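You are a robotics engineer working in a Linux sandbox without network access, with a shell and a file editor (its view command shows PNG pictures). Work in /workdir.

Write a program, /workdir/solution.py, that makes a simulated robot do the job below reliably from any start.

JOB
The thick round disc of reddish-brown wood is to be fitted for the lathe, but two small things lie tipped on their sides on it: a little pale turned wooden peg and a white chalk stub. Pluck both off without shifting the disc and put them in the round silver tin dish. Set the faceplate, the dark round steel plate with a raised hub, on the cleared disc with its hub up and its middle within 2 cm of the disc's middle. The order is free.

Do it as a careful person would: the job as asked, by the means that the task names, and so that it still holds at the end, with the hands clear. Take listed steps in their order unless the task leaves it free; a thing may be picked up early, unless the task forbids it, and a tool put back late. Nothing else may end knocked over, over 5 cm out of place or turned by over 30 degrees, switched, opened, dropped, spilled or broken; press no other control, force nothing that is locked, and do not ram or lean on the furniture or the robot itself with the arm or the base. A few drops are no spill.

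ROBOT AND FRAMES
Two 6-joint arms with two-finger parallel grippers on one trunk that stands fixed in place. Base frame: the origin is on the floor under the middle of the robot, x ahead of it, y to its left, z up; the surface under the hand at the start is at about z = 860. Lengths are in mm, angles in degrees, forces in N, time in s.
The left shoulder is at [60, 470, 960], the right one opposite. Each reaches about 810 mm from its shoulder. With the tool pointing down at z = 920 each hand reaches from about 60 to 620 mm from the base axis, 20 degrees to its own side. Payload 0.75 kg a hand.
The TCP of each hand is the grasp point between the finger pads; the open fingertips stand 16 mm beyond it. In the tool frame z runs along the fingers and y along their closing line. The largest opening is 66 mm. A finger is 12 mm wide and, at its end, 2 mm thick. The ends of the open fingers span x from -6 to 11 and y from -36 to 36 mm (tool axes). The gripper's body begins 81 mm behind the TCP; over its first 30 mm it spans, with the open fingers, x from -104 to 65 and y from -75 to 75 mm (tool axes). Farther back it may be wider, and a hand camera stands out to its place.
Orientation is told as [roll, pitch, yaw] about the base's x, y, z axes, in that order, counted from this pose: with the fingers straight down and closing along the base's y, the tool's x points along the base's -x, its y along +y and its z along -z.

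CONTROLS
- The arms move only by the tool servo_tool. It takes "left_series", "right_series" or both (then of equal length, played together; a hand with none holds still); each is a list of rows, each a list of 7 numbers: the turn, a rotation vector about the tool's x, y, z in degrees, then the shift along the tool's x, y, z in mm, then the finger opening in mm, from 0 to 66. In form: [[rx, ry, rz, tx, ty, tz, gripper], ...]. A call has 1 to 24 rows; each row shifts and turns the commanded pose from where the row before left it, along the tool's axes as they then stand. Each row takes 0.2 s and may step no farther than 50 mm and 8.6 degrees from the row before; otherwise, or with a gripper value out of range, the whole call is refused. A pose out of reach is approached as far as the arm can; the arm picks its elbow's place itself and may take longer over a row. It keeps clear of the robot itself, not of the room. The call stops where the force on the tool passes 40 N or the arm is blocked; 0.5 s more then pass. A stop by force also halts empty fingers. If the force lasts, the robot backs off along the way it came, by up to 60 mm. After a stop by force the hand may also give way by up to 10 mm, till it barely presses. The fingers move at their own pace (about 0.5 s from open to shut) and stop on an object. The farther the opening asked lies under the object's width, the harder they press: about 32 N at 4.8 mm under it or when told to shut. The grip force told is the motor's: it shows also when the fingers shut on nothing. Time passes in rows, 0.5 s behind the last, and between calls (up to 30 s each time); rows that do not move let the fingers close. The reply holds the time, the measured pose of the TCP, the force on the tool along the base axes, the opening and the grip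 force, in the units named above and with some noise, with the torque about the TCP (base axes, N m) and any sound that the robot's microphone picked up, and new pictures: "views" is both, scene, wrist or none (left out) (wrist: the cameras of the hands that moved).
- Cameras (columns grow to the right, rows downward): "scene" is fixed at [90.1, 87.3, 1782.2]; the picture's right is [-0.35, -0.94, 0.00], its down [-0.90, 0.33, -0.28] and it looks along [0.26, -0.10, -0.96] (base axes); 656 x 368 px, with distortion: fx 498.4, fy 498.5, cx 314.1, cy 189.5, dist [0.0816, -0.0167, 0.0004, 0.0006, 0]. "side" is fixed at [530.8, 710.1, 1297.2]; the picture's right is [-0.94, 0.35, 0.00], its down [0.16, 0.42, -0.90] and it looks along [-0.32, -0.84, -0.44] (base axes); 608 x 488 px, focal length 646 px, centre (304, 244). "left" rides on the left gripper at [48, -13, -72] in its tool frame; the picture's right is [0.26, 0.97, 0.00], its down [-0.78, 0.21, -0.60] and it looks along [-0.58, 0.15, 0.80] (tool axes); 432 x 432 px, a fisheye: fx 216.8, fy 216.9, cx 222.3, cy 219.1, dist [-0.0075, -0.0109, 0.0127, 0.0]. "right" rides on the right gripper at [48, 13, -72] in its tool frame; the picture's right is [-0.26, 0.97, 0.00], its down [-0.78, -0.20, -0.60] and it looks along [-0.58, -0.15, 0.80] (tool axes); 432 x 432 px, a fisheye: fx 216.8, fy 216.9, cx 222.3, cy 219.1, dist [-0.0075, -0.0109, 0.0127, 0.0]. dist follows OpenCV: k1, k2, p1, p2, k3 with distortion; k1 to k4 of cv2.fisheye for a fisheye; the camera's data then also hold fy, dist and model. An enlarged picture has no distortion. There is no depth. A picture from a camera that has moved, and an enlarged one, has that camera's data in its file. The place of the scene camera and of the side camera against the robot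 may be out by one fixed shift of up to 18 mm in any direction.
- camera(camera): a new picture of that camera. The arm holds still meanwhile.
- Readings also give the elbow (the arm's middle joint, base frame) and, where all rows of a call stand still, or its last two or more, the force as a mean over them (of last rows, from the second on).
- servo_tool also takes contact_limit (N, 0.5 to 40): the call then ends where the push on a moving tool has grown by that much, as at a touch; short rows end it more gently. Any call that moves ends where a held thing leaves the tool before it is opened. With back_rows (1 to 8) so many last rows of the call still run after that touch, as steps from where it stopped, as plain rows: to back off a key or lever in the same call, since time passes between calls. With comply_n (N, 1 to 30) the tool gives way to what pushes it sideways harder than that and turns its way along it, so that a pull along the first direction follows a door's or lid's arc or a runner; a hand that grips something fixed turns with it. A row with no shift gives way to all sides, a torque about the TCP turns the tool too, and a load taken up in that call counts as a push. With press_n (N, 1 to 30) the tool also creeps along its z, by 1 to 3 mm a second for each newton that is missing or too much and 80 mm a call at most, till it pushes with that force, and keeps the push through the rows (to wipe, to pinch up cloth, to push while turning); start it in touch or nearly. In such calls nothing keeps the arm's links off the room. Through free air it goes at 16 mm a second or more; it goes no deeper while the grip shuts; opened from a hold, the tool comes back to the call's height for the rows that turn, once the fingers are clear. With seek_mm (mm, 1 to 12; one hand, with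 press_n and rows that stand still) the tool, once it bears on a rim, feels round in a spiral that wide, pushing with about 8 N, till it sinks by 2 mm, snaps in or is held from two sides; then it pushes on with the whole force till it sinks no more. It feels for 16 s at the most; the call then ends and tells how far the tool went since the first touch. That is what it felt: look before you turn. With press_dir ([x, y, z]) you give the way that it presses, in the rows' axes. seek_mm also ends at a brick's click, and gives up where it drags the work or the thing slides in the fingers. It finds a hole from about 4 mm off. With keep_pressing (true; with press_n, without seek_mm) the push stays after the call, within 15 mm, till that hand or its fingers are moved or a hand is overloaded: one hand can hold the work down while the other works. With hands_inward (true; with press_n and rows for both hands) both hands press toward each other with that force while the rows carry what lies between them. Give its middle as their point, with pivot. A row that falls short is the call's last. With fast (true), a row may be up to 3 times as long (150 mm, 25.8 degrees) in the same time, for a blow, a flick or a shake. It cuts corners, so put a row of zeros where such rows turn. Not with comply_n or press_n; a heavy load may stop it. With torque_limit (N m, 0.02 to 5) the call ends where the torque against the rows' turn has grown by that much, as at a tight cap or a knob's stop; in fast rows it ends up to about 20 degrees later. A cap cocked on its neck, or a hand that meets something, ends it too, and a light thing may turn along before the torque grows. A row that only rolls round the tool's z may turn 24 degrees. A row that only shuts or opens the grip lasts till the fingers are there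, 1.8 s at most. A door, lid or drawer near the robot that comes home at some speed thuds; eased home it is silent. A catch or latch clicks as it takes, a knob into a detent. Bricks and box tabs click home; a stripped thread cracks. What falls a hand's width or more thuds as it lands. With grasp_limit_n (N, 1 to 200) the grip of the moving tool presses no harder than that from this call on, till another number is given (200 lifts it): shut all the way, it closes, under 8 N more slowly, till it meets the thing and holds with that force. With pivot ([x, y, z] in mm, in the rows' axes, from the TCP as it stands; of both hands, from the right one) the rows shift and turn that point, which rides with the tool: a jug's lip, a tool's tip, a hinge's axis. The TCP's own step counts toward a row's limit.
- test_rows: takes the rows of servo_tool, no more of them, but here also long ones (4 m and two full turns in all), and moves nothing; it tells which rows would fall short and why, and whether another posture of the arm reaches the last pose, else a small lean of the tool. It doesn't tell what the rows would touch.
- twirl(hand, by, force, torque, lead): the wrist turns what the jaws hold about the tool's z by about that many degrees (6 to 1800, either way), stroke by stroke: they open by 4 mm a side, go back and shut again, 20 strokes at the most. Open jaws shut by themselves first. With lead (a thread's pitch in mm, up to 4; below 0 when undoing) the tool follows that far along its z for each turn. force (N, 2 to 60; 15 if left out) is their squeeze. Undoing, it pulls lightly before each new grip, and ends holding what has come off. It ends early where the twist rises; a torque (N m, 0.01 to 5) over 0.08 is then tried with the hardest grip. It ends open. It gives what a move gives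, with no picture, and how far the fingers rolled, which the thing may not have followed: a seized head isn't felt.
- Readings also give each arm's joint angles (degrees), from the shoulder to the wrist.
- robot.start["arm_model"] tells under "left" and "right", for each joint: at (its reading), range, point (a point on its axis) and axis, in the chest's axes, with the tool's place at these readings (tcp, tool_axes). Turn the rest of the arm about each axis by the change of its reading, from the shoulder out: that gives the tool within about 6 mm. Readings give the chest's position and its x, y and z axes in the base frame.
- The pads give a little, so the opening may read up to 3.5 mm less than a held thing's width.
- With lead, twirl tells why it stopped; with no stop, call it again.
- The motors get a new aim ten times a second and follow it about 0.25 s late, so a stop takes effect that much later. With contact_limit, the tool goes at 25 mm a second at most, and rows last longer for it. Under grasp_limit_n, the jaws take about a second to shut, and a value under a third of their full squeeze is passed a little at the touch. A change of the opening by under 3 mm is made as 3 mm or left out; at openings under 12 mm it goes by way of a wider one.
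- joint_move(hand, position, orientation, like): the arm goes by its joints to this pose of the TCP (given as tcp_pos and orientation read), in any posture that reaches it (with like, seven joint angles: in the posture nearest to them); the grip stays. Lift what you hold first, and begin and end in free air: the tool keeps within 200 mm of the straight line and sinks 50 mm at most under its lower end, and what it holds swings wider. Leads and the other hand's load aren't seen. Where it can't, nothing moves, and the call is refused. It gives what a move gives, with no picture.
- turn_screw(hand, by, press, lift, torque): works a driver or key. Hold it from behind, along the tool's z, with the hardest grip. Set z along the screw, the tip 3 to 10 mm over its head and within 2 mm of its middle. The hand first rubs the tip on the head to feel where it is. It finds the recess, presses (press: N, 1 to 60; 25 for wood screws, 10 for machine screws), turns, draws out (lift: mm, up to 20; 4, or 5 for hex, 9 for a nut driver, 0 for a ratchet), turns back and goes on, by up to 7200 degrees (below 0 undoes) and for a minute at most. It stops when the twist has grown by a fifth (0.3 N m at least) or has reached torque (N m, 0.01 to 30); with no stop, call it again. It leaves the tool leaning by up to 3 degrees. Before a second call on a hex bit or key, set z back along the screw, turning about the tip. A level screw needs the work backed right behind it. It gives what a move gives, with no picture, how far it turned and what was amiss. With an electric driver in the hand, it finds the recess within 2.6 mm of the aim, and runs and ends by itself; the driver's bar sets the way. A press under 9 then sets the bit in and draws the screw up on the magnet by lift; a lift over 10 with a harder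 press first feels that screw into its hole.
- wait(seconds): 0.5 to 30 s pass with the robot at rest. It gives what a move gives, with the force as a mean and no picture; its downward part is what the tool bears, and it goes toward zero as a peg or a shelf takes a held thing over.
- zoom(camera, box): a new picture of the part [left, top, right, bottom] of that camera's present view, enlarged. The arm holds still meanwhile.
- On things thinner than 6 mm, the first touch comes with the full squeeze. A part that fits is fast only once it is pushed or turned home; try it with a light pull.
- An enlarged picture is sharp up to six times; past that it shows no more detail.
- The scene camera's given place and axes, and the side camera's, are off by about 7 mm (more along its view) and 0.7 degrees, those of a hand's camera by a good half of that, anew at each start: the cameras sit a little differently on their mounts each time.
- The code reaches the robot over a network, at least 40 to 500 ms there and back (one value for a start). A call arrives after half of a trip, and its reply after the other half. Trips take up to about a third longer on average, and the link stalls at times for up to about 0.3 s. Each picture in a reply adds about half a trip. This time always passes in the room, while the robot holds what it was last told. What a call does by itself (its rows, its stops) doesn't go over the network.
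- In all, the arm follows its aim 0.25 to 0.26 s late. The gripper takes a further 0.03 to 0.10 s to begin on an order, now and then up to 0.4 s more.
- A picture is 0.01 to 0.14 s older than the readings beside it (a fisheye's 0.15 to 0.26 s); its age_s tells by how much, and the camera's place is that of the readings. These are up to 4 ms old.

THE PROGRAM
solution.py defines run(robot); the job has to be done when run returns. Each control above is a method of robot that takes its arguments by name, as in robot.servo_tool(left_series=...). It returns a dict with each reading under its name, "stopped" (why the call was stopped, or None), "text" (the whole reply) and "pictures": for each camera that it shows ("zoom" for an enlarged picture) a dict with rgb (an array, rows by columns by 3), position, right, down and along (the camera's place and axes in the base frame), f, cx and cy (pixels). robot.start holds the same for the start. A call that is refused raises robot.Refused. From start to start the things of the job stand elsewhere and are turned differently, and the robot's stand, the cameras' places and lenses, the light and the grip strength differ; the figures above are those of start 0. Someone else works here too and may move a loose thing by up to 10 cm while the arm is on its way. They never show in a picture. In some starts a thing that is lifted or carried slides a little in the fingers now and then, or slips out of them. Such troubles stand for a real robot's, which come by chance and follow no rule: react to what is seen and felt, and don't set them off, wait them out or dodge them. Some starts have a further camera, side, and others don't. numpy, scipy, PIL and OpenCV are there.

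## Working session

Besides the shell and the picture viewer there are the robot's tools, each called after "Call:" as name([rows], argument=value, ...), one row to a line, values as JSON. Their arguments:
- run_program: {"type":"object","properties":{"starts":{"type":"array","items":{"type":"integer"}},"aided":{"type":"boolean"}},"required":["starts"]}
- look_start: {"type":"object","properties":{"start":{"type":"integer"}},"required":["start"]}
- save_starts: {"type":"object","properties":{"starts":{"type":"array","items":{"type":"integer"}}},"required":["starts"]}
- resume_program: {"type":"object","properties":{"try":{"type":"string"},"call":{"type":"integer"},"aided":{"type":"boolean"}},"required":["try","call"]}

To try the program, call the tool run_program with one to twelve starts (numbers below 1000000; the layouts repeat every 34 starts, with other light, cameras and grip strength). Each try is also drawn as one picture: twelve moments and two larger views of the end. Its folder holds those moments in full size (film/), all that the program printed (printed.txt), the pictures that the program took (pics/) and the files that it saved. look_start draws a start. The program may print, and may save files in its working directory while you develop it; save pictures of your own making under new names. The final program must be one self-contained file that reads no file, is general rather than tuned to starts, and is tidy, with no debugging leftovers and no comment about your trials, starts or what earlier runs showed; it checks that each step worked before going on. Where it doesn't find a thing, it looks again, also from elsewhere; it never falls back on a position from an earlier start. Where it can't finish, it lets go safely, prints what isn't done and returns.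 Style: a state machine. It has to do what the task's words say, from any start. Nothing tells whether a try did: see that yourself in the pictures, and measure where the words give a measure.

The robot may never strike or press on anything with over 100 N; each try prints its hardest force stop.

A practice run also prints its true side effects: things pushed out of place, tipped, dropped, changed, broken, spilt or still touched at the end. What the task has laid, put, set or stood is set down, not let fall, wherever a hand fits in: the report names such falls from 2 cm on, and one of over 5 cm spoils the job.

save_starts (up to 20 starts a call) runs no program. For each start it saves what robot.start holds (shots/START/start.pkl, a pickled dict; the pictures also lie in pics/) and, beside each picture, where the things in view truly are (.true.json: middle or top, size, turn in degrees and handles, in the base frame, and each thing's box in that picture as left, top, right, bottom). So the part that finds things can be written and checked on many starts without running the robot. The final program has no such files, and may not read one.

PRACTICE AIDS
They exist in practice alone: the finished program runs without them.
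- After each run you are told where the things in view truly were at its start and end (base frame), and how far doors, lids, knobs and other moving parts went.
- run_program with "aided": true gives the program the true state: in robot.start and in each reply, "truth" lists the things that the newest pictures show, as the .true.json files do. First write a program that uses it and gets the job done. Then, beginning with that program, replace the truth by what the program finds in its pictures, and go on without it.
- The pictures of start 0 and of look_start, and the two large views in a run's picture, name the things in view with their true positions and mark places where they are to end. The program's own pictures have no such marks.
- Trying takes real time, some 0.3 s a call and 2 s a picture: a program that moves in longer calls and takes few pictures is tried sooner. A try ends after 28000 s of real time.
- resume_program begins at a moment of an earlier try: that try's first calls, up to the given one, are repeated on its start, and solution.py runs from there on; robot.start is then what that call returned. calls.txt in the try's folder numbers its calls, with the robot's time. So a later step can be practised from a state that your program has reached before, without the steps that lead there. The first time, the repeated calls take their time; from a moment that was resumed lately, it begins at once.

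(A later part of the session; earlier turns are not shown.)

View /workdir/runs/022_start125/film.png

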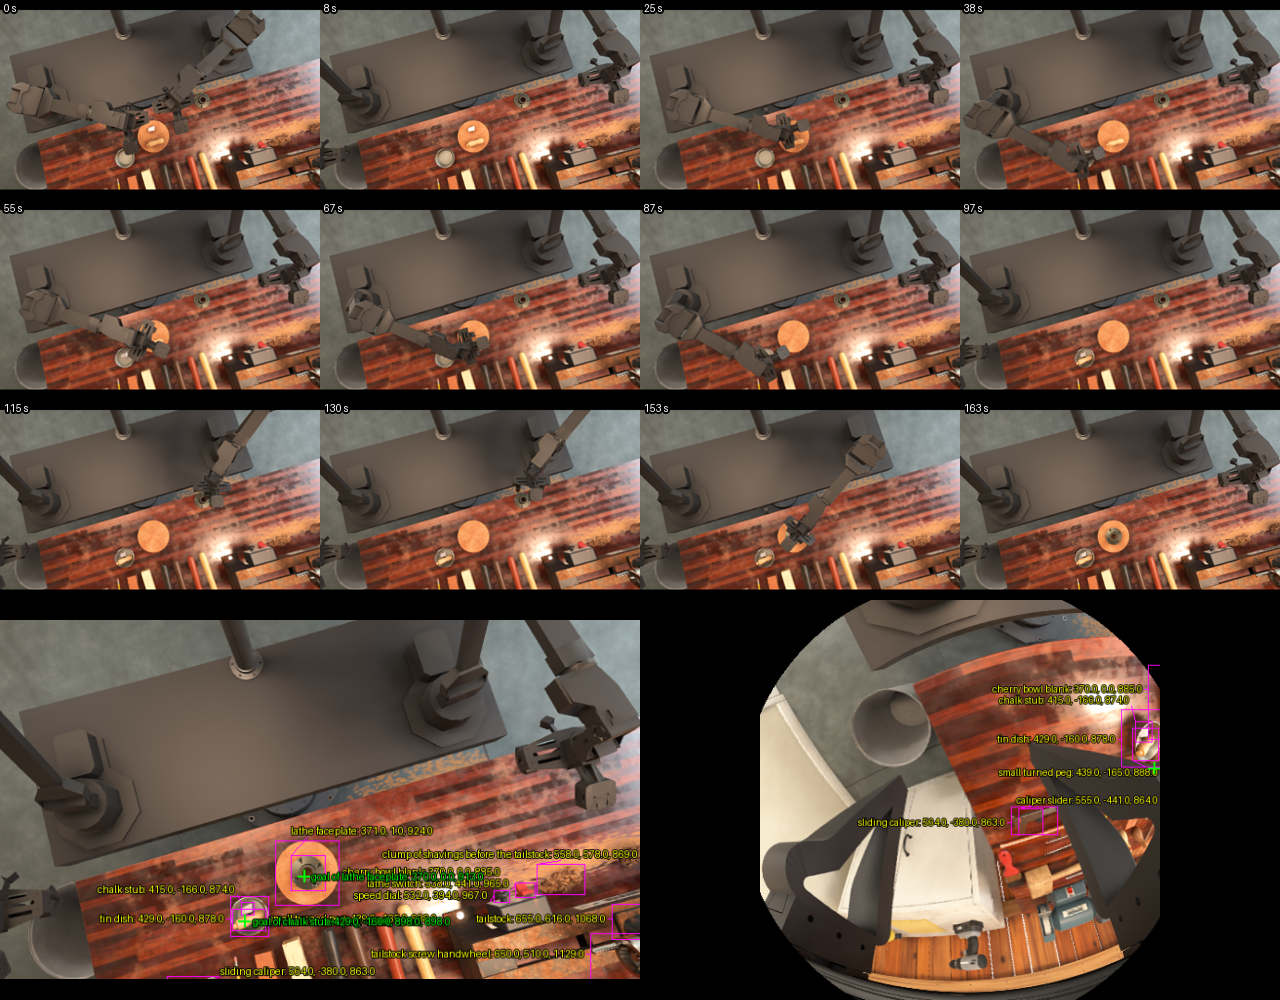

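Call:
run_program(starts=[134,135,136,137,138,140,141,142,143,144,173])

```text
start 134: the program ran to its end; ended at 156 s after 78 calls; force stops 0; side effects: none; picture: runs/023_start134/film.png
truly, at the start (base frame, mm): small turned peg middle [400.0, -51.0, 922.0], turned -90.0 degrees; tin dish middle [383.0, -295.0, 878.0], turned -51.0 degrees; chalk stub middle [335.0, -50.0, 920.0], turned -90.0 degrees; lathe faceplate middle [304.0, 252.0, 874.0], turned 100.0 degrees; cherry bowl blank middle [370.0, -50.0, 885.0], turned -90.0 degrees; maple blank middle [600.0, -130.0, 880.0], turned 2.0 degrees; cherry blank middle [605.0, -205.0, 880.0], turned -3.0 degrees; pencil middle [600.0, -280.0, 864.0], turned -5.0 degrees; speed dial middle [532.0, 344.0, 967.0], turned to 0.0 degrees (shut 0.0, open 270.0); sliding caliper middle [564.0, -430.0, 863.0], turned 90.0 degrees; lathe switch middle [537.0, 392.0, 965.0], turned to -16.0 degrees (shut -16.0, open 16.0)
truly, at the end (base frame, mm): small turned peg middle [389.0, -302.0, 888.0], turned -86.0 degrees; tin dish middle [383.0, -295.0, 878.0], turned -51.0 degrees; chalk stub middle [366.0, -297.0, 874.0], turned -85.0 degrees; lathe faceplate middle [371.0, -52.0, 924.0], turned 53.0 degrees; cherry bowl blank middle [370.0, -50.0, 885.0], turned -90.0 degrees; lathe switch middle [537.0, 392.0, 965.0], turned to -16.0 degrees (shut -16.0, open 16.0); speed dial middle [532.0, 344.0, 967.0], turned to 0.0 degrees (shut 0.0, open 270.0); tool rest base lever middle [554.0, 689.0, 1000.0], turned to -0.0 degrees (shut 0.0, open 60.0); tool rest post lever middle [587.0, 676.0, 1060.0], turned to 0.0 degrees (shut 0.0, open 70.0); clump of shavings before the tailstock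 middle [558.0, 528.0, 869.0], turned -90.0 degrees; caliper slider middle [556.0, -491.0, 864.0], slid to -0.0 (shut 0.0, open 120.0); sliding caliper middle [564.0, -430.0, 863.0], turned 90.0 degrees; tailstock screw handwheel middle [649.0, 460.0, 1129.0], turned to -0.0 degrees (shut 0.0, open 360.0); clump of shavings on the lathe bed by the tailstoc middle [619.0, 659.0, 1014.0], turned -90.0 degrees; tailstock middle [655.0, 567.0, 1068.0], slid to 0.0 (shut 0.0, open 200.0); tool rest middle [601.0, 704.0, 1104.0], turned to -0.0 degrees (shut -60.0, open 60.0)
truly, parts that move: speed dial turns from 0 (shut) to 270 (open) degrees: 0 at the start, 0 to 0 on the way, 0 at the end; lathe switch turns from -16 (shut) to 16 (open) degrees: -16 at the start, -16 to -16 on the way, -16 at the end; caliper slider slides from 0 (shut) to 120 (open) mm: -0 at the start, -0 to -0 on the way, -0 at the end; tool rest base lever turns from 0 (shut) to 60 (open) degrees: -0 at the start, -0 to -0 on the way, -0 at the end; tool rest post lever turns from 0 (shut) to 70 (open) degrees: 0 at the start, 0 to 0 on the way, 0 at the end; tailstock screw handwheel turns from 0 (shut) to 360 (open) degrees: -0 at the start, -0 to -0 on the way, -0 at the end; tailstock slides from 0 (shut) to 200 (open) mm: 0 at the start, 0 to 0 on the way, 0 at the end; tool rest turns from -60 (shut) to 60 (open) degrees: -0 at the start, -0 to -0 on the way, -0 at the end

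start 135: the program ran to its end; ended at 131 s after 78 calls; force stops 0; side effects: none; picture: runs/023_start135/film.png
truly, at the start (base frame, mm): small turned peg middle [400.0, 49.0, 922.0], turned -90.0 degrees; tin dish middle [406.0, -105.0, 878.0], turned 126.0 degrees; chalk stub middle [335.0, 50.0, 920.0], turned -90.0 degrees; lathe faceplate middle [340.0, 286.0, 874.0], turned -160.0 degrees; cherry bowl blank middle [370.0, 50.0, 885.0], turned -90.0 degrees; speed dial middle [532.0, 444.0, 967.0], turned to 0.0 degrees (shut 0.0, open 270.0); cherry blank middle [605.0, -105.0, 880.0], turned -3.0 degrees; maple blank middle [600.0, -30.0, 880.0], turned 2.0 degrees; pencil middle [600.0, -180.0, 864.0], turned -5.0 degrees; lathe switch middle [537.0, 492.0, 965.0], turned to -16.0 degrees (shut -16.0, open 16.0); sliding caliper middle [564.0, -330.0, 863.0], turned 90.0 degrees
truly, at the end (base frame, mm): small turned peg middle [412.0, -112.0, 888.0], turned -105.0 degrees; tin dish middle [406.0, -105.0, 878.0], turned 126.0 degrees; chalk stub middle [390.0, -109.0, 874.0], turned -84.0 degrees; lathe faceplate middle [371.0, 49.0, 924.0], turned 159.0 degrees; cherry bowl blank middle [370.0, 50.0, 885.0], turned -90.0 degrees; lathe switch middle [537.0, 492.0, 965.0], turned to -16.0 degrees (shut -16.0, open 16.0); speed dial middle [532.0, 444.0, 967.0], turned to 0.0 degrees (shut 0.0, open 270.0); caliper slider middle [556.0, -391.0, 864.0], slid to -0.0 (shut 0.0, open 120.0); clump of shavings before the tailstock middle [558.0, 628.0, 869.0], turned -90.0 degrees; sliding caliper middle [564.0, -330.0, 863.0], turned 90.0 degrees; tool rest base lever middle [554.0, 789.0, 1000.0], turned to -0.0 degrees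 (shut 0.0, open 60.0); tool rest post lever middle [587.0, 776.0, 1060.0], turned to 0.0 degrees (shut 0.0, open 70.0); half-inch copper pipe middle [615.0, -345.0, 868.0], turned -89.0 degrees; tool rest middle [601.0, 804.0, 1104.0], turned to -0.0 degrees (shut -60.0, open 60.0)
truly, parts that move: speed dial turns from 0 (shut) to 270 (open) degrees: 0 at the start, 0 to 0 on the way, 0 at the end; lathe switch turns from -16 (shut) to 16 (open) degrees: -16 at the start, -16 to -16 on the way, -16 at the end; caliper slider slides from 0 (shut) to 120 (open) mm: -0 at the start, -0 to -0 on the way, -0 at the end; tailstock screw handwheel turns from 0 (shut) to 360 (open) degrees: -0 at the start, -0 to -0 on the way, -0 at the end; tool rest base lever turns from 0 (shut) to 60 (open) degrees: -0 at the start, -0 to -0 on the way, -0 at the end; tailstock slides from 0 (shut) to 200 (open) mm: 0 at the start, 0 to 0 on the way, 0 at the end; tool rest post lever turns from 0 (shut) to 70 (open) degrees: 0 at the start, 0 to 0 on the way, 0 at the end; tool rest turns from -60 (shut) to 60 (open) degrees: -0 at the start, -0 to -0 on the way, -0 at the end

start 136: the program ran to its end; ended at 176 s after 90 calls; force stops 0; side effects: none; picture: runs/023_start136/film.png
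truly, at the start (base frame, mm): small turned peg middle [400.0, -51.0, 922.0], turned -90.0 degrees; tin dish middle [324.0, -197.0, 878.0], turned 4.0 degrees; chalk stub middle [335.0, -50.0, 920.0], turned -90.0 degrees; lathe faceplate middle [458.0, 252.0, 874.0], turned 26.0 degrees; cherry bowl blank middle [370.0, -50.0, 885.0], turned -90.0 degrees; maple blank middle [600.0, -130.0, 880.0], turned 2.0 degrees; speed dial middle [532.0, 344.0, 967.0], turned to 0.0 degrees (shut 0.0, open 270.0); cherry blank middle [605.0, -205.0, 880.0], turned -3.0 degrees; lathe switch middle [537.0, 392.0, 965.0], turned to -16.0 degrees (shut -16.0, open 16.0); pencil middle [600.0, -280.0, 864.0], turned -5.0 degrees
truly, at the end (base frame, mm): small turned peg middle [331.0, -205.0, 888.0], turned -101.0 degrees; tin dish middle [323.0, -197.0, 878.0], turned 3.0 degrees; chalk stub middle [310.0, -195.0, 874.0], turned -86.0 degrees; lathe faceplate middle [371.0, -50.0, 924.0], turned -25.0 degrees; cherry bowl blank middle [370.0, -50.0, 885.0], turned -90.0 degrees; lathe switch middle [537.0, 392.0, 965.0], turned to -16.0 degrees (shut -16.0, open 16.0); speed dial middle [532.0, 344.0, 967.0], turned to 0.0 degrees (shut 0.0, open 270.0); tool rest base lever middle [554.0, 689.0, 1000.0], turned to -0.0 degrees (shut 0.0, open 60.0); tool rest post lever middle [587.0, 676.0, 1060.0], turned to 0.0 degrees (shut 0.0, open 70.0); clump of shavings before the tailstock middle [558.0, 528.0, 869.0], turned -90.0 degrees; caliper slider middle [556.0, -491.0, 864.0], slid to -0.0 (shut 0.0, open 120.0); sliding caliper middle [564.0, -430.0, 863.0], turned 90.0 degrees; tailstock screw handwheel middle [649.0, 460.0, 1129.0], turned to -0.0 degrees (shut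 0.0, open 360.0); clump of shavings on the lathe bed by the tailstoc middle [619.0, 659.0, 1014.0], turned -90.0 degrees; tool rest middle [601.0, 704.0, 1104.0], turned to -0.0 degrees (shut -60.0, open 60.0); tailstock middle [655.0, 567.0, 1068.0], slid to 0.0 (shut 0.0, open 200.0)
truly, parts that move: speed dial turns from 0 (shut) to 270 (open) degrees: 0 at the start, 0 to 0 on the way, 0 at the end; lathe switch turns from -16 (shut) to 16 (open) degrees: -16 at the start, -16 to -16 on the way, -16 at the end; caliper slider slides from 0 (shut) to 120 (open) mm: -0 at the start, -0 to -0 on the way, -0 at the end; tool rest base lever turns from 0 (shut) to 60 (open) degrees: -0 at the start, -0 to -0 on the way, -0 at the end; tool rest post lever turns from 0 (shut) to 70 (open) degrees: 0 at the start, 0 to 0 on the way, 0 at the end; tailstock screw handwheel turns from 0 (shut) to 360 (open) degrees: -0 at the start, -0 to -0 on the way, -0 at the end; tool rest turns from -60 (shut) to 60 (open) degrees: -0 at the start, -0 to -0 on the way, -0 at the end; tailstock slides from 0 (shut) to 200 (open) mm: 0 at the start, 0 to 0 on the way, 0 at the end
In state reach: the faceplate is not seen where it was expected

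start 137: the program ran to its end; ended at 131 s after 78 calls; force stops 0; side effects: none; picture: runs/023_start137/film.png
truly, at the start (base frame, mm): small turned peg middle [450.0, -1.0, 922.0], turned -90.0 degrees; tin dish middle [393.0, -237.0, 878.0], turned -162.0 degrees; chalk stub middle [385.0, 0.0, 920.0], turned -90.0 degrees; lathe faceplate middle [498.0, 136.0, 874.0], turned 103.0 degrees; cherry bowl blank middle [420.0, 0.0, 885.0], turned -90.0 degrees; cherry blank middle [655.0, -155.0, 880.0], turned -3.0 degrees; maple blank middle [650.0, -80.0, 880.0], turned 2.0 degrees; pencil middle [650.0, -230.0, 864.0], turned -5.0 degrees; sliding caliper middle [614.0, -380.0, 863.0], turned 90.0 degrees
truly, at the end (base frame, mm): small turned peg middle [400.0, -243.0, 888.0], turned -90.0 degrees; tin dish middle [392.0, -237.0, 878.0], turned -162.0 degrees; chalk stub middle [376.0, -237.0, 874.0], turned -93.0 degrees; lathe faceplate middle [419.0, -1.0, 924.0], turned 57.0 degrees; cherry bowl blank middle [420.0, 0.0, 885.0], turned -90.0 degrees; lathe switch middle [587.0, 442.0, 965.0], turned to -16.0 degrees (shut -16.0, open 16.0); speed dial middle [582.0, 394.0, 967.0], turned to 0.0 degrees (shut 0.0, open 270.0); caliper slider middle [606.0, -441.0, 864.0], slid to -0.0 (shut 0.0, open 120.0); clump of shavings before the tailstock middle [608.0, 578.0, 869.0], turned -90.0 degrees; sliding caliper middle [614.0, -380.0, 863.0], turned 90.0 degrees; tool rest base lever middle [604.0, 739.0, 1000.0], turned to -0.0 degrees (shut 0.0, open 60.0); tool rest post lever middle [637.0, 726.0, 1060.0], turned to 0.0 degrees (shut 0.0, open 70.0); tailstock screw handwheel middle [699.0, 510.0, 1129.0], turned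 to -0.0 degrees (shut 0.0, open 360.0); tailstock middle [705.0, 617.0, 1068.0], slid to 0.0 (shut 0.0, open 200.0); clump of shavings on the lathe bed by the tailstoc middle [669.0, 709.0, 1014.0], turned -90.0 degrees; tool rest middle [651.0, 754.0, 1104.0], turned to -0.0 degrees (shut -60.0, open 60.0)
truly, parts that move: caliper slider slides from 0 (shut) to 120 (open) mm: -0 at the start, -0 to -0 on the way, -0 at the end; lathe switch turns from -16 (shut) to 16 (open) degrees: -16 at the start, -16 to -16 on the way, -16 at the end; speed dial turns from 0 (shut) to 270 (open) degrees: 0 at the start, 0 to 0 on the way, 0 at the end; tool rest base lever turns from 0 (shut) to 60 (open) degrees: -0 at the start, -0 to -0 on the way, -0 at the end; tool rest post lever turns from 0 (shut) to 70 (open) degrees: 0 at the start, 0 to 0 on the way, 0 at the end; tailstock screw handwheel turns from 0 (shut) to 360 (open) degrees: -0 at the start, -0 to -0 on the way, -0 at the end; tailstock slides from 0 (shut) to 200 (open) mm: 0 at the start, 0 to 0 on the way, 0 at the end; tool rest turns from -60 (shut) to 60 (open) degrees: -0 at the start, -0 to -0 on the way, -0 at the end

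start 138: the program ran to its end; ended at 130 s after 78 calls; force stops 0; side effects: none; picture: runs/023_start138/film.png
truly, at the start (base frame, mm): small turned peg middle [400.0, -51.0, 922.0], turned -90.0 degrees; tin dish middle [368.0, -205.0, 878.0], turned -111.0 degrees; chalk stub middle [335.0, -50.0, 920.0], turned -90.0 degrees; lathe faceplate middle [265.0, 223.0, 874.0], turned -17.0 degrees; cherry bowl blank middle [370.0, -50.0, 885.0], turned -90.0 degrees; speed dial middle [532.0, 344.0, 967.0], turned to 0.0 degrees (shut 0.0, open 270.0); maple blank middle [600.0, -130.0, 880.0], turned 2.0 degrees; lathe switch middle [537.0, 392.0, 965.0], turned to -16.0 degrees (shut -16.0, open 16.0); cherry blank middle [605.0, -205.0, 880.0], turned -3.0 degrees; spindle gouge middle [711.0, 87.0, 877.0], turned -1.0 degrees; pencil middle [600.0, -280.0, 864.0], turned -5.0 degrees
truly, at the end (base frame, mm): small turned peg middle [377.0, -211.0, 888.0], turned -85.0 degrees; tin dish middle [368.0, -205.0, 878.0], turned -111.0 degrees; chalk stub middle [355.0, -210.0, 874.0], turned -79.0 degrees; lathe faceplate middle [371.0, -51.0, 924.0], turned -58.0 degrees; cherry bowl blank middle [370.0, -50.0, 885.0], turned -90.0 degrees; lathe switch middle [537.0, 392.0, 965.0], turned to -16.0 degrees (shut -16.0, open 16.0); speed dial middle [532.0, 344.0, 967.0], turned to 0.0 degrees (shut 0.0, open 270.0); tool rest base lever middle [554.0, 689.0, 1000.0], turned to -0.0 degrees (shut 0.0, open 60.0); tool rest post lever middle [587.0, 676.0, 1060.0], turned to 0.0 degrees (shut 0.0, open 70.0); clump of shavings before the tailstock middle [558.0, 528.0, 869.0], turned -90.0 degrees; caliper slider middle [556.0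, -491.0, 864.0], slid to -0.0 (shut 0.0, open 120.0); sliding caliper middle [564.0, -430.0, 863.0], turned 90.0 degrees; tailstock screw handwheel middle [649.0, 460.0, 1129.0], turned to -0.0 degrees (shut 0.0, open 360.0); tool rest middle [601.0, 704.0, 1104.0], turned to -0.0 degrees (shut -60.0, open 60.0); clump of shavings on the lathe bed by the tailstoc middle [619.0, 659.0, 1014.0], turned -90.0 degrees; tailstock middle [655.0, 567.0, 1068.0], slid to 0.0 (shut 0.0, open 200.0)
truly, parts that move: speed dial turns from 0 (shut) to 270 (open) degrees: 0 at the start, 0 to 0 on the way, 0 at the end; lathe switch turns from -16 (shut) to 16 (open) degrees: -16 at the start, -16 to -16 on the way, -16 at the end; tool rest base lever turns from 0 (shut) to 60 (open) degrees: -0 at the start, -0 to -0 on the way, -0 at the end; tool rest post lever turns from 0 (shut) to 70 (open) degrees: 0 at the start, 0 to 0 on the way, 0 at the end; tailstock screw handwheel turns from 0 (shut) to 360 (open) degrees: -0 at the start, -0 to -0 on the way, -0 at the end; tool rest turns from -60 (shut) to 60 (open) degrees: -0 at the start, -0 to -0 on the way, -0 at the end; tailstock slides from 0 (shut) to 200 (open) mm: 0 at the start, 0 to 0 on the way, 0 at the end; tool rest base slides from 0 (shut) to 30 (open) mm: 0 at the start, 0 to 0 on the way, 0 at the end

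start 140: the program ran to its end; ended at 135 s after 78 calls; force stops 0; side effects: none; picture: runs/023_start140/film.png
truly, at the start (base frame, mm): small turned peg middle [450.0, -1.0, 922.0], turned -90.0 degrees; tin dish middle [342.0, -234.0, 878.0], turned -139.0 degrees; chalk stub middle [385.0, 0.0, 920.0], turned -90.0 degrees; lathe faceplate middle [342.0, 289.0, 874.0], turned 126.0 degrees; cherry bowl blank middle [420.0, 0.0, 885.0], turned -90.0 degrees; speed dial middle [582.0, 394.0, 967.0], turned to 0.0 degrees (shut 0.0, open 270.0); maple blank middle [650.0, -80.0, 880.0], turned 2.0 degrees
truly, at the end (base frame, mm): small turned peg middle [352.0, -240.0, 888.0], turned -85.0 degrees; tin dish middle [342.0, -234.0, 878.0], turned -139.0 degrees; chalk stub middle [328.0, -237.0, 874.0], turned -79.0 degrees; lathe faceplate middle [420.0, -1.0, 924.0], turned 84.0 degrees; cherry bowl blank middle [420.0, 0.0, 885.0], turned -90.0 degrees; caliper slider middle [605.0, -441.0, 864.0], slid to -0.0 (shut 0.0, open 120.0); sliding caliper middle [614.0, -380.0, 863.0], turned 90.0 degrees
truly, parts that move: speed dial turns from 0 (shut) to 270 (open) degrees: 0 at the start, 0 to 0 on the way, 0 at the end; caliper slider slides from 0 (shut) to 120 (open) mm: -0 at the start, -0 to -0 on the way, -0 at the end; tailstock screw handwheel turns from 0 (shut) to 360 (open) degrees: -0 at the start, -0 to -0 on the way, -0 at the end; tailstock slides from 0 (shut) to 200 (open) mm: 0 at the start, 0 to 0 on the way, 0 at the end; lathe switch turns from -16 (shut) to 16 (open) degrees: -16 at the start, -16 to -16 on the way, -16 at the end; tool rest post lever turns from 0 (shut) to 70 (open) degrees: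 0 at the start, 0 to 0 on the way, 0 at the end; tool rest base lever turns from 0 (shut) to 60 (open) degrees: -0 at the start, -0 to -0 on the way, -0 at the end

start 141: the program ran to its end; ended at 221 s after 122 calls; force stops 0; side effects: none; picture: runs/023_start141/film.png
truly, at the start (base frame, mm): small turned peg middle [400.0, -1.0, 922.0], turned -90.0 degrees; tin dish middle [378.0, -167.0, 878.0], turned -176.0 degrees; chalk stub middle [335.0, 0.0, 920.0], turned -90.0 degrees; lathe faceplate middle [290.0, 306.0, 874.0], turned -108.0 degrees; cherry bowl blank middle [370.0, 0.0, 885.0], turned -90.0 degrees; speed dial middle [532.0, 394.0, 967.0], turned to 0.0 degrees (shut 0.0, open 270.0); maple blank middle [600.0, -80.0, 880.0], turned 2.0 degrees; cherry blank middle [605.0, -155.0, 880.0], turned -3.0 degrees; pencil middle [600.0, -230.0, 864.0], turned -5.0 degrees; spindle gouge middle [711.0, 137.0, 877.0], turned -1.0 degrees
truly, at the end (base frame, mm): small turned peg middle [381.0, -177.0, 888.0], turned -118.0 degrees; tin dish middle [377.0, -168.0, 878.0], turned -177.0 degrees; chalk stub middle [363.0, -163.0, 874.0], turned -96.0 degrees; lathe faceplate middle [372.0, 0.0, 924.0], turned -162.0 degrees; cherry bowl blank middle [370.0, 0.0, 885.0], turned -90.0 degrees; caliper slider middle [555.0, -441.0, 864.0], slid to -0.0 (shut 0.0, open 120.0); sliding caliper middle [564.0, -380.0, 863.0], turned 90.0 degrees; half-inch copper pipe middle [615.0, -395.0, 868.0], turned -89.0 degrees
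truly, parts that move: speed dial turns from 0 (shut) to 270 (open) degrees: 0 at the start, 0 to 0 on the way, 0 at the end; caliper slider slides from 0 (shut) to 120 (open) mm: -0 at the start, -0 to -0 on the way, -0 at the end; tailstock screw handwheel turns from 0 (shut) to 360 (open) degrees: -0 at the start, -0 to -0 on the way, -0 at the end; tailstock lever turns from 0 (shut) to 60 (open) degrees: -0 at the start, -0 to -0 on the way, -0 at the end; lathe switch turns from -16 (shut) to 16 (open) degrees: -16 at the start, -16 to -16 on the way, -16 at the end; tool rest post lever turns from 0 (shut) to 70 (open) degrees: 0 at the start, 0 to 0 on the way, 0 at the end; tailstock slides from 0 (shut) to 200 (open) mm: 0 at the start, 0 to 0 on the way, 0 at the end; tool rest base lever turns from 0 (shut) to 60 (open) degrees: -0 at the start, -0 to -0 on the way, -0 at the end
In state carry: stopped in row 1 (left hand): the held thing left the tool; the commanded pose is now the measured one
In state reach: the faceplate has moved
In state carry: stopped in row 7 (left hand): the held thing left the tool; the commanded pose is now the measured one

start 142: the program ran to its end; ended at 128 s after 78 calls; force stops 0; side effects: none; picture: runs/023_start142/film.png
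truly, at the start (base frame, mm): small turned peg middle [450.0, -51.0, 922.0], turned -90.0 degrees; tin dish middle [395.0, -286.0, 878.0], turned 110.0 degrees; chalk stub middle [385.0, -50.0, 920.0], turned -90.0 degrees; lathe faceplate middle [487.0, 167.0, 874.0], turned -143.0 degrees; cherry bowl blank middle [420.0, -50.0, 885.0], turned -90.0 degrees; maple blank middle [650.0, -130.0, 880.0], turned 2.0 degrees; cherry blank middle [655.0, -205.0, 880.0], turned -3.0 degrees; speed dial middle [582.0, 344.0, 967.0], turned to 0.0 degrees (shut 0.0, open 270.0); pencil middle [650.0, -280.0, 864.0], turned -5.0 degrees; lathe switch middle [588.0, 391.0, 965.0], turned to -16.0 degrees (shut -16.0, open 16.0)
truly, at the end (base frame, mm): small turned peg middle [402.0, -292.0, 888.0], turned -90.0 degrees; tin dish middle [393.0, -286.0, 878.0], turned 111.0 degrees; chalk stub middle [379.0, -287.0, 874.0], turned -89.0 degrees; lathe faceplate middle [419.0, -52.0, 924.0], turned 173.0 degrees; cherry bowl blank middle [420.0, -50.0, 885.0], turned -90.0 degrees; lathe switch middle [588.0, 391.0, 965.0], turned to -16.0 degrees (shut -16.0, open 16.0); speed dial middle [582.0, 344.0, 967.0], turned to 0.0 degrees (shut 0.0, open 270.0); tool rest base lever middle [604.0, 689.0, 1000.0], turned to -0.0 degrees (shut 0.0, open 60.0); clump of shavings before the tailstock middle [608.0, 528.0, 869.0], turned -90.0 degrees; caliper slider middle [605.0, -491.0, 864.0], slid to -0.0 (shut 0.0, open 120.0); tool rest post lever middle [637.0, 676.0, 1060.0], turned to 0.0 degrees (shut 0.0, open 70.0); sliding caliper middle [614.0, -430.0, 863.0], turned 90.0 degrees; tool rest middle [651.0, 704.0, 1104.0], turned to -0.0 degrees (shut -60.0, open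 60.0); clump of shavings on the lathe bed by the tailstoc middle [669.0, 659.0, 1014.0], turned -90.0 degrees; tailstock screw handwheel middle [700.0, 460.0, 1129.0], turned to -0.0 degrees (shut 0.0, open 360.0); tailstock middle [705.0, 566.0, 1068.0], slid to 0.0 (shut 0.0, open 200.0)
truly, parts that move: speed dial turns from 0 (shut) to 270 (open) degrees: 0 at the start, 0 to 0 on the way, 0 at the end; lathe switch turns from -16 (shut) to 16 (open) degrees: -16 at the start, -16 to -16 on the way, -16 at the end; caliper slider slides from 0 (shut) to 120 (open) mm: -0 at the start, -0 to -0 on the way, -0 at the end; tool rest base lever turns from 0 (shut) to 60 (open) degrees: -0 at the start, -0 to -0 on the way, -0 at the end; tool rest post lever turns from 0 (shut) to 70 (open) degrees: 0 at the start, 0 to 0 on the way, 0 at the end; tool rest turns from -60 (shut) to 60 (open) degrees: -0 at the start, -0 to -0 on the way, -0 at the end; tailstock screw handwheel turns from 0 (shut) to 360 (open) degrees: -0 at the start, -0 to -0 on the way, -0 at the end; tailstock slides from 0 (shut) to 200 (open) mm: 0 at the start, 0 to 0 on the way, 0 at the end

start 143: the program ran to its end; ended at 171 s after 85 calls; force stops 0; side effects: none; picture: runs/023_start143/film.png
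truly, at the start (base frame, mm): small turned peg middle [400.0, 49.0, 922.0], turned -90.0 degrees; tin dish middle [410.0, -110.0, 878.0], turned 151.0 degrees; chalk stub middle [335.0, 50.0, 920.0], turned -90.0 degrees; lathe faceplate middle [289.0, 332.0, 874.0], turned 146.0 degrees; cherry bowl blank middle [370.0, 50.0, 885.0], turned -90.0 degrees; speed dial middle [532.0, 444.0, 967.0], turned to 0.0 degrees (shut 0.0, open 270.0); maple blank middle [600.0, -30.0, 880.0], turned 2.0 degrees; cherry blank middle [605.0, -105.0, 880.0], turned -3.0 degrees; lathe switch middle [537.0, 492.0, 965.0], turned to -16.0 degrees (shut -16.0, open 16.0); pencil middle [600.0, -180.0, 864.0], turned -5.0 degrees; spindle gouge middle [711.0, 187.0, 877.0], turned -1.0 degrees
truly, at the end (base frame, mm): small turned peg middle [417.0, -117.0, 888.0], turned -90.0 degrees; tin dish middle [410.0, -110.0, 878.0], turned 151.0 degrees; chalk stub middle [393.0, -113.0, 874.0], turned -91.0 degrees; lathe faceplate middle [370.0, 50.0, 924.0], turned 93.0 degrees; cherry bowl blank middle [370.0, 50.0, 885.0], turned -90.0 degrees; speed dial middle [532.0, 444.0, 967.0], turned to 0.0 degrees (shut 0.0, open 270.0); lathe switch middle [537.0, 492.0, 965.0], turned to -16.0 degrees (shut -16.0, open 16.0); caliper slider middle [556.0, -391.0, 864.0], slid to -0.0 (shut 0.0, open 120.0); tailstock screw handwheel middle [649.0, 560.0, 1129.0], turned to -0.0 degrees (shut 0.0, open 360.0); clump of shavings before the tailstock middle [558.0, 628.0, 869.0], turned -90.0 degrees; sliding caliper middle [564.0, -330.0, 863.0], turned 90.0 degrees; tool rest base lever middle [554.0, 789.0, 1000.0], turned to -0.0 degrees (shut 0.0, open 60.0); tailstock middle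 [655.0, 667.0, 1068.0], slid to 0.0 (shut 0.0, open 200.0); tool rest post lever middle [587.0, 776.0, 1060.0], turned to 0.0 degrees (shut 0.0, open 70.0); half-inch copper pipe middle [615.0, -345.0, 868.0], turned -89.0 degrees; clump of shavings on the lathe bed by the tailstoc middle [619.0, 759.0, 1014.0], turned -90.0 degrees
truly, parts that move: speed dial turns from 0 (shut) to 270 (open) degrees: 0 at the start, 0 to 0 on the way, 0 at the end; lathe switch turns from -16 (shut) to 16 (open) degrees: -16 at the start, -16 to -16 on the way, -16 at the end; caliper slider slides from 0 (shut) to 120 (open) mm: -0 at the start, -0 to -0 on the way, -0 at the end; tailstock screw handwheel turns from 0 (shut) to 360 (open) degrees: -0 at the start, -0 to -0 on the way, -0 at the end; tool rest base lever turns from 0 (shut) to 60 (open) degrees: -0 at the start, -0 to -0 on the way, -0 at the end; tailstock slides from 0 (shut) to 200 (open) mm: 0 at the start, 0 to 0 on the way, 0 at the end; tool rest post lever turns from 0 (shut) to 70 (open) degrees: 0 at the start, 0 to 0 on the way, 0 at the end
In state reach: the faceplate has moved

start 144: the program ran to its end; ended at 136 s after 83 calls; force stops 0; side effects: none; picture: runs/023_start144/film.png
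truly, at the start (base frame, mm): small turned peg middle [400.0, -1.0, 922.0], turned -90.0 degrees; tin dish middle [423.0, -276.0, 878.0], turned 147.0 degrees; chalk stub middle [335.0, 0.0, 920.0], turned -90.0 degrees; lathe faceplate middle [419.0, 299.0, 874.0], turned -179.0 degrees; cherry bowl blank middle [370.0, 0.0, 885.0], turned -90.0 degrees; speed dial middle [532.0, 394.0, 967.0], turned to 0.0 degrees (shut 0.0, open 270.0); lathe switch middle [538.0, 441.0, 965.0], turned to -16.0 degrees (shut -16.0, open 16.0); maple blank middle [600.0, -80.0, 880.0], turned 2.0 degrees; cherry blank middle [605.0, -155.0, 880.0], turned -3.0 degrees; pencil middle [600.0, -230.0, 864.0], turned -5.0 degrees; spindle gouge middle [711.0, 137.0, 877.0], turned -1.0 degrees
truly, at the end (base frame, mm): small turned peg middle [433.0, -280.0, 888.0], turned -75.0 degrees; tin dish middle [423.0, -276.0, 878.0], turned 147.0 degrees; chalk stub middle [407.0, -282.0, 874.0], turned -87.0 degrees; lathe faceplate middle [369.0, -1.0, 924.0], turned 133.0 degrees; cherry bowl blank middle [370.0, 0.0, 885.0], turned -90.0 degrees; lathe switch middle [538.0, 441.0, 965.0], turned to -16.0 degrees (shut -16.0, open 16.0); speed dial middle [532.0, 394.0, 967.0], turned to 0.0 degrees (shut 0.0, open 270.0); caliper slider middle [555.0, -441.0, 864.0], slid to -0.0 (shut 0.0, open 120.0); clump of shavings before the tailstock middle [558.0, 578.0, 869.0], turned -90.0 degrees; sliding caliper middle [564.0, -380.0, 863.0], turned 90.0 degrees; tailstock screw handwheel middle [650.0, 510.0, 1129.0], turned to -0.0 degrees (shut 0.0, open 360.0); tool rest base lever middle [554.0, 739.0, 1000.0], turned to -0.0 degrees (shut 0.0, open 60.0); tool rest post lever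 middle [587.0, 726.0, 1060.0], turned to 0.0 degrees (shut 0.0, open 70.0); tailstock middle [655.0, 616.0, 1068.0], slid to 0.0 (shut 0.0, open 200.0); clump of shavings on the lathe bed by the tailstoc middle [619.0, 709.0, 1014.0], turned -90.0 degrees; tool rest middle [601.0, 754.0, 1104.0], turned to -0.0 degrees (shut -60.0, open 60.0)
truly, parts that move: speed dial turns from 0 (shut) to 270 (open) degrees: 0 at the start, 0 to 0 on the way, 0 at the end; lathe switch turns from -16 (shut) to 16 (open) degrees: -16 at the start, -16 to -16 on the way, -16 at the end; caliper slider slides from 0 (shut) to 120 (open) mm: -0 at the start, -0 to -0 on the way, -0 at the end; tailstock screw handwheel turns from 0 (shut) to 360 (open) degrees: -0 at the start, -0 to -0 on the way, -0 at the end; tool rest base lever turns from 0 (shut) to 60 (open) degrees: -0 at the start, -0 to -0 on the way, -0 at the end; tool rest post lever turns from 0 (shut) to 70 (open) degrees: 0 at the start, 0 to 0 on the way, 0 at the end; tailstock slides from 0 (shut) to 200 (open) mm: 0 at the start, 0 to 0 on the way, 0 at the end; tool rest turns from -60 (shut) to 60 (open) degrees: -0 at the start, -0 to -0 on the way, -0 at the end
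In state reach: the faceplate has moved

start 173: the program ran to its end; ended at 137 s after 79 calls; force stops 0; side effects: none; picture: runs/023_start173/film.png
truly, at the start (base frame, mm): small turned peg middle [400.0, 99.0, 922.0], turned -90.0 degrees; tin dish middle [378.0, -211.0, 878.0], turned 79.0 degrees; chalk stub middle [335.0, 100.0, 920.0], turned -90.0 degrees; lathe faceplate middle [442.0, 382.0, 874.0], turned 18.0 degrees; cherry bowl blank middle [370.0, 100.0, 885.0], turned -90.0 degrees; speed dial middle [532.0, 494.0, 967.0], turned to 0.0 degrees (shut 0.0, open 270.0); maple blank middle [600.0, 20.0, 880.0], turned 2.0 degrees; cherry blank middle [605.0, -55.0, 880.0], turned -3.0 degrees; lathe switch middle [537.0, 542.0, 965.0], turned to -16.0 degrees (shut -16.0, open 16.0); pencil middle [600.0, -130.0, 864.0], turned -5.0 degrees; spindle gouge middle [711.0, 237.0, 877.0], turned -1.0 degrees; sliding caliper middle [564.0, -280.0, 863.0], turned 90.0 degrees; parting tool middle [711.0, 169.0, 877.0], turned 1.0 degrees
truly, at the end (base frame, mm): small turned peg middle [389.0, -214.0, 888.0], turned -71.0 degrees; tin dish middle [378.0, -211.0, 878.0], turned 79.0 degrees; chalk stub middle [362.0, -221.0, 874.0], turned -92.0 degrees; lathe faceplate middle [369.0, 99.0, 924.0], turned -25.0 degrees; cherry bowl blank middle [370.0, 100.0, 885.0], turned -90.0 degrees; speed dial middle [532.0, 494.0, 967.0], turned to 0.0 degrees (shut 0.0, open 270.0); lathe switch middle [537.0, 542.0, 965.0], turned to -16.0 degrees (shut -16.0, open 16.0); tailstock screw handwheel middle [649.0, 610.0, 1129.0], turned to -0.0 degrees (shut 0.0, open 360.0); caliper slider middle [556.0, -341.0, 864.0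], slid to -0.0 (shut 0.0, open 120.0); clump of shavings before the tailstock middle [558.0, 678.0, 869.0], turned -90.0 degrees; sliding caliper middle [564.0, -280.0, 863.0], turned 90.0 degrees; tailstock middle [655.0, 717.0, 1068.0], slid to 0.0 (shut 0.0, open 200.0); tool rest base lever middle [554.0, 839.0, 1000.0], turned to -0.0 degrees (shut 0.0, open 60.0)
truly, parts that move: speed dial turns from 0 (shut) to 270 (open) degrees: 0 at the start, 0 to 0 on the way, 0 at the end; lathe switch turns from -16 (shut) to 16 (open) degrees: -16 at the start, -16 to -16 on the way, -16 at the end; caliper slider slides from 0 (shut) to 120 (open) mm: -0 at the start, -0 to -0 on the way, -0 at the end; tailstock screw handwheel turns from 0 (shut) to 360 (open) degrees: -0 at the start, -0 to -0 on the way, -0 at the end; tailstock slides from 0 (shut) to 200 (open) mm: 0 at the start, 0 to 0 on the way, 0 at the end; tool rest base lever turns from 0 (shut) to 60 (open) degrees: -0 at the start, -0 to -0 on the way, -0 at the end; tool rest post lever turns from 0 (shut) to 70 (open) degrees: 0 at the start, 0 to 0 on the way, 0 at the end
```

```bash
cd /workdir; for d in runs/022_* runs/023_*; do cmp -s solution.py $d/solution.py || echo "differs: $d"; done; ls -d runs/022_* runs/023_* | wc -l; grep -H . runs/02[23]_*/printed.txt | cut -c1-110
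```

```text
23
runs/022_start122/printed.txt:In state carry: stopped in row 7 (left hand): the held thing left the tool; the 
runs/022_start124/printed.txt:In state reach: the faceplate has moved
runs/022_start125/printed.txt:In state carry: stopped in row 7 (left hand): the held thing left the tool; the 
runs/023_start136/printed.txt:In state reach: the faceplate is not seen where it was expected
runs/023_start141/printed.txt:In state carry: stopped in row 1 (left hand): the held thing left the tool; the 
runs/023_start141/printed.txt:In state reach: the faceplate has moved
runs/023_start141/printed.txt:In state carry: stopped in row 7 (left hand): the held thing left the tool; the 
runs/023_start143/printed.txt:In state reach: the faceplate has moved
runs/023_start144/printed.txt:In state reach: the faceplate has moved
```

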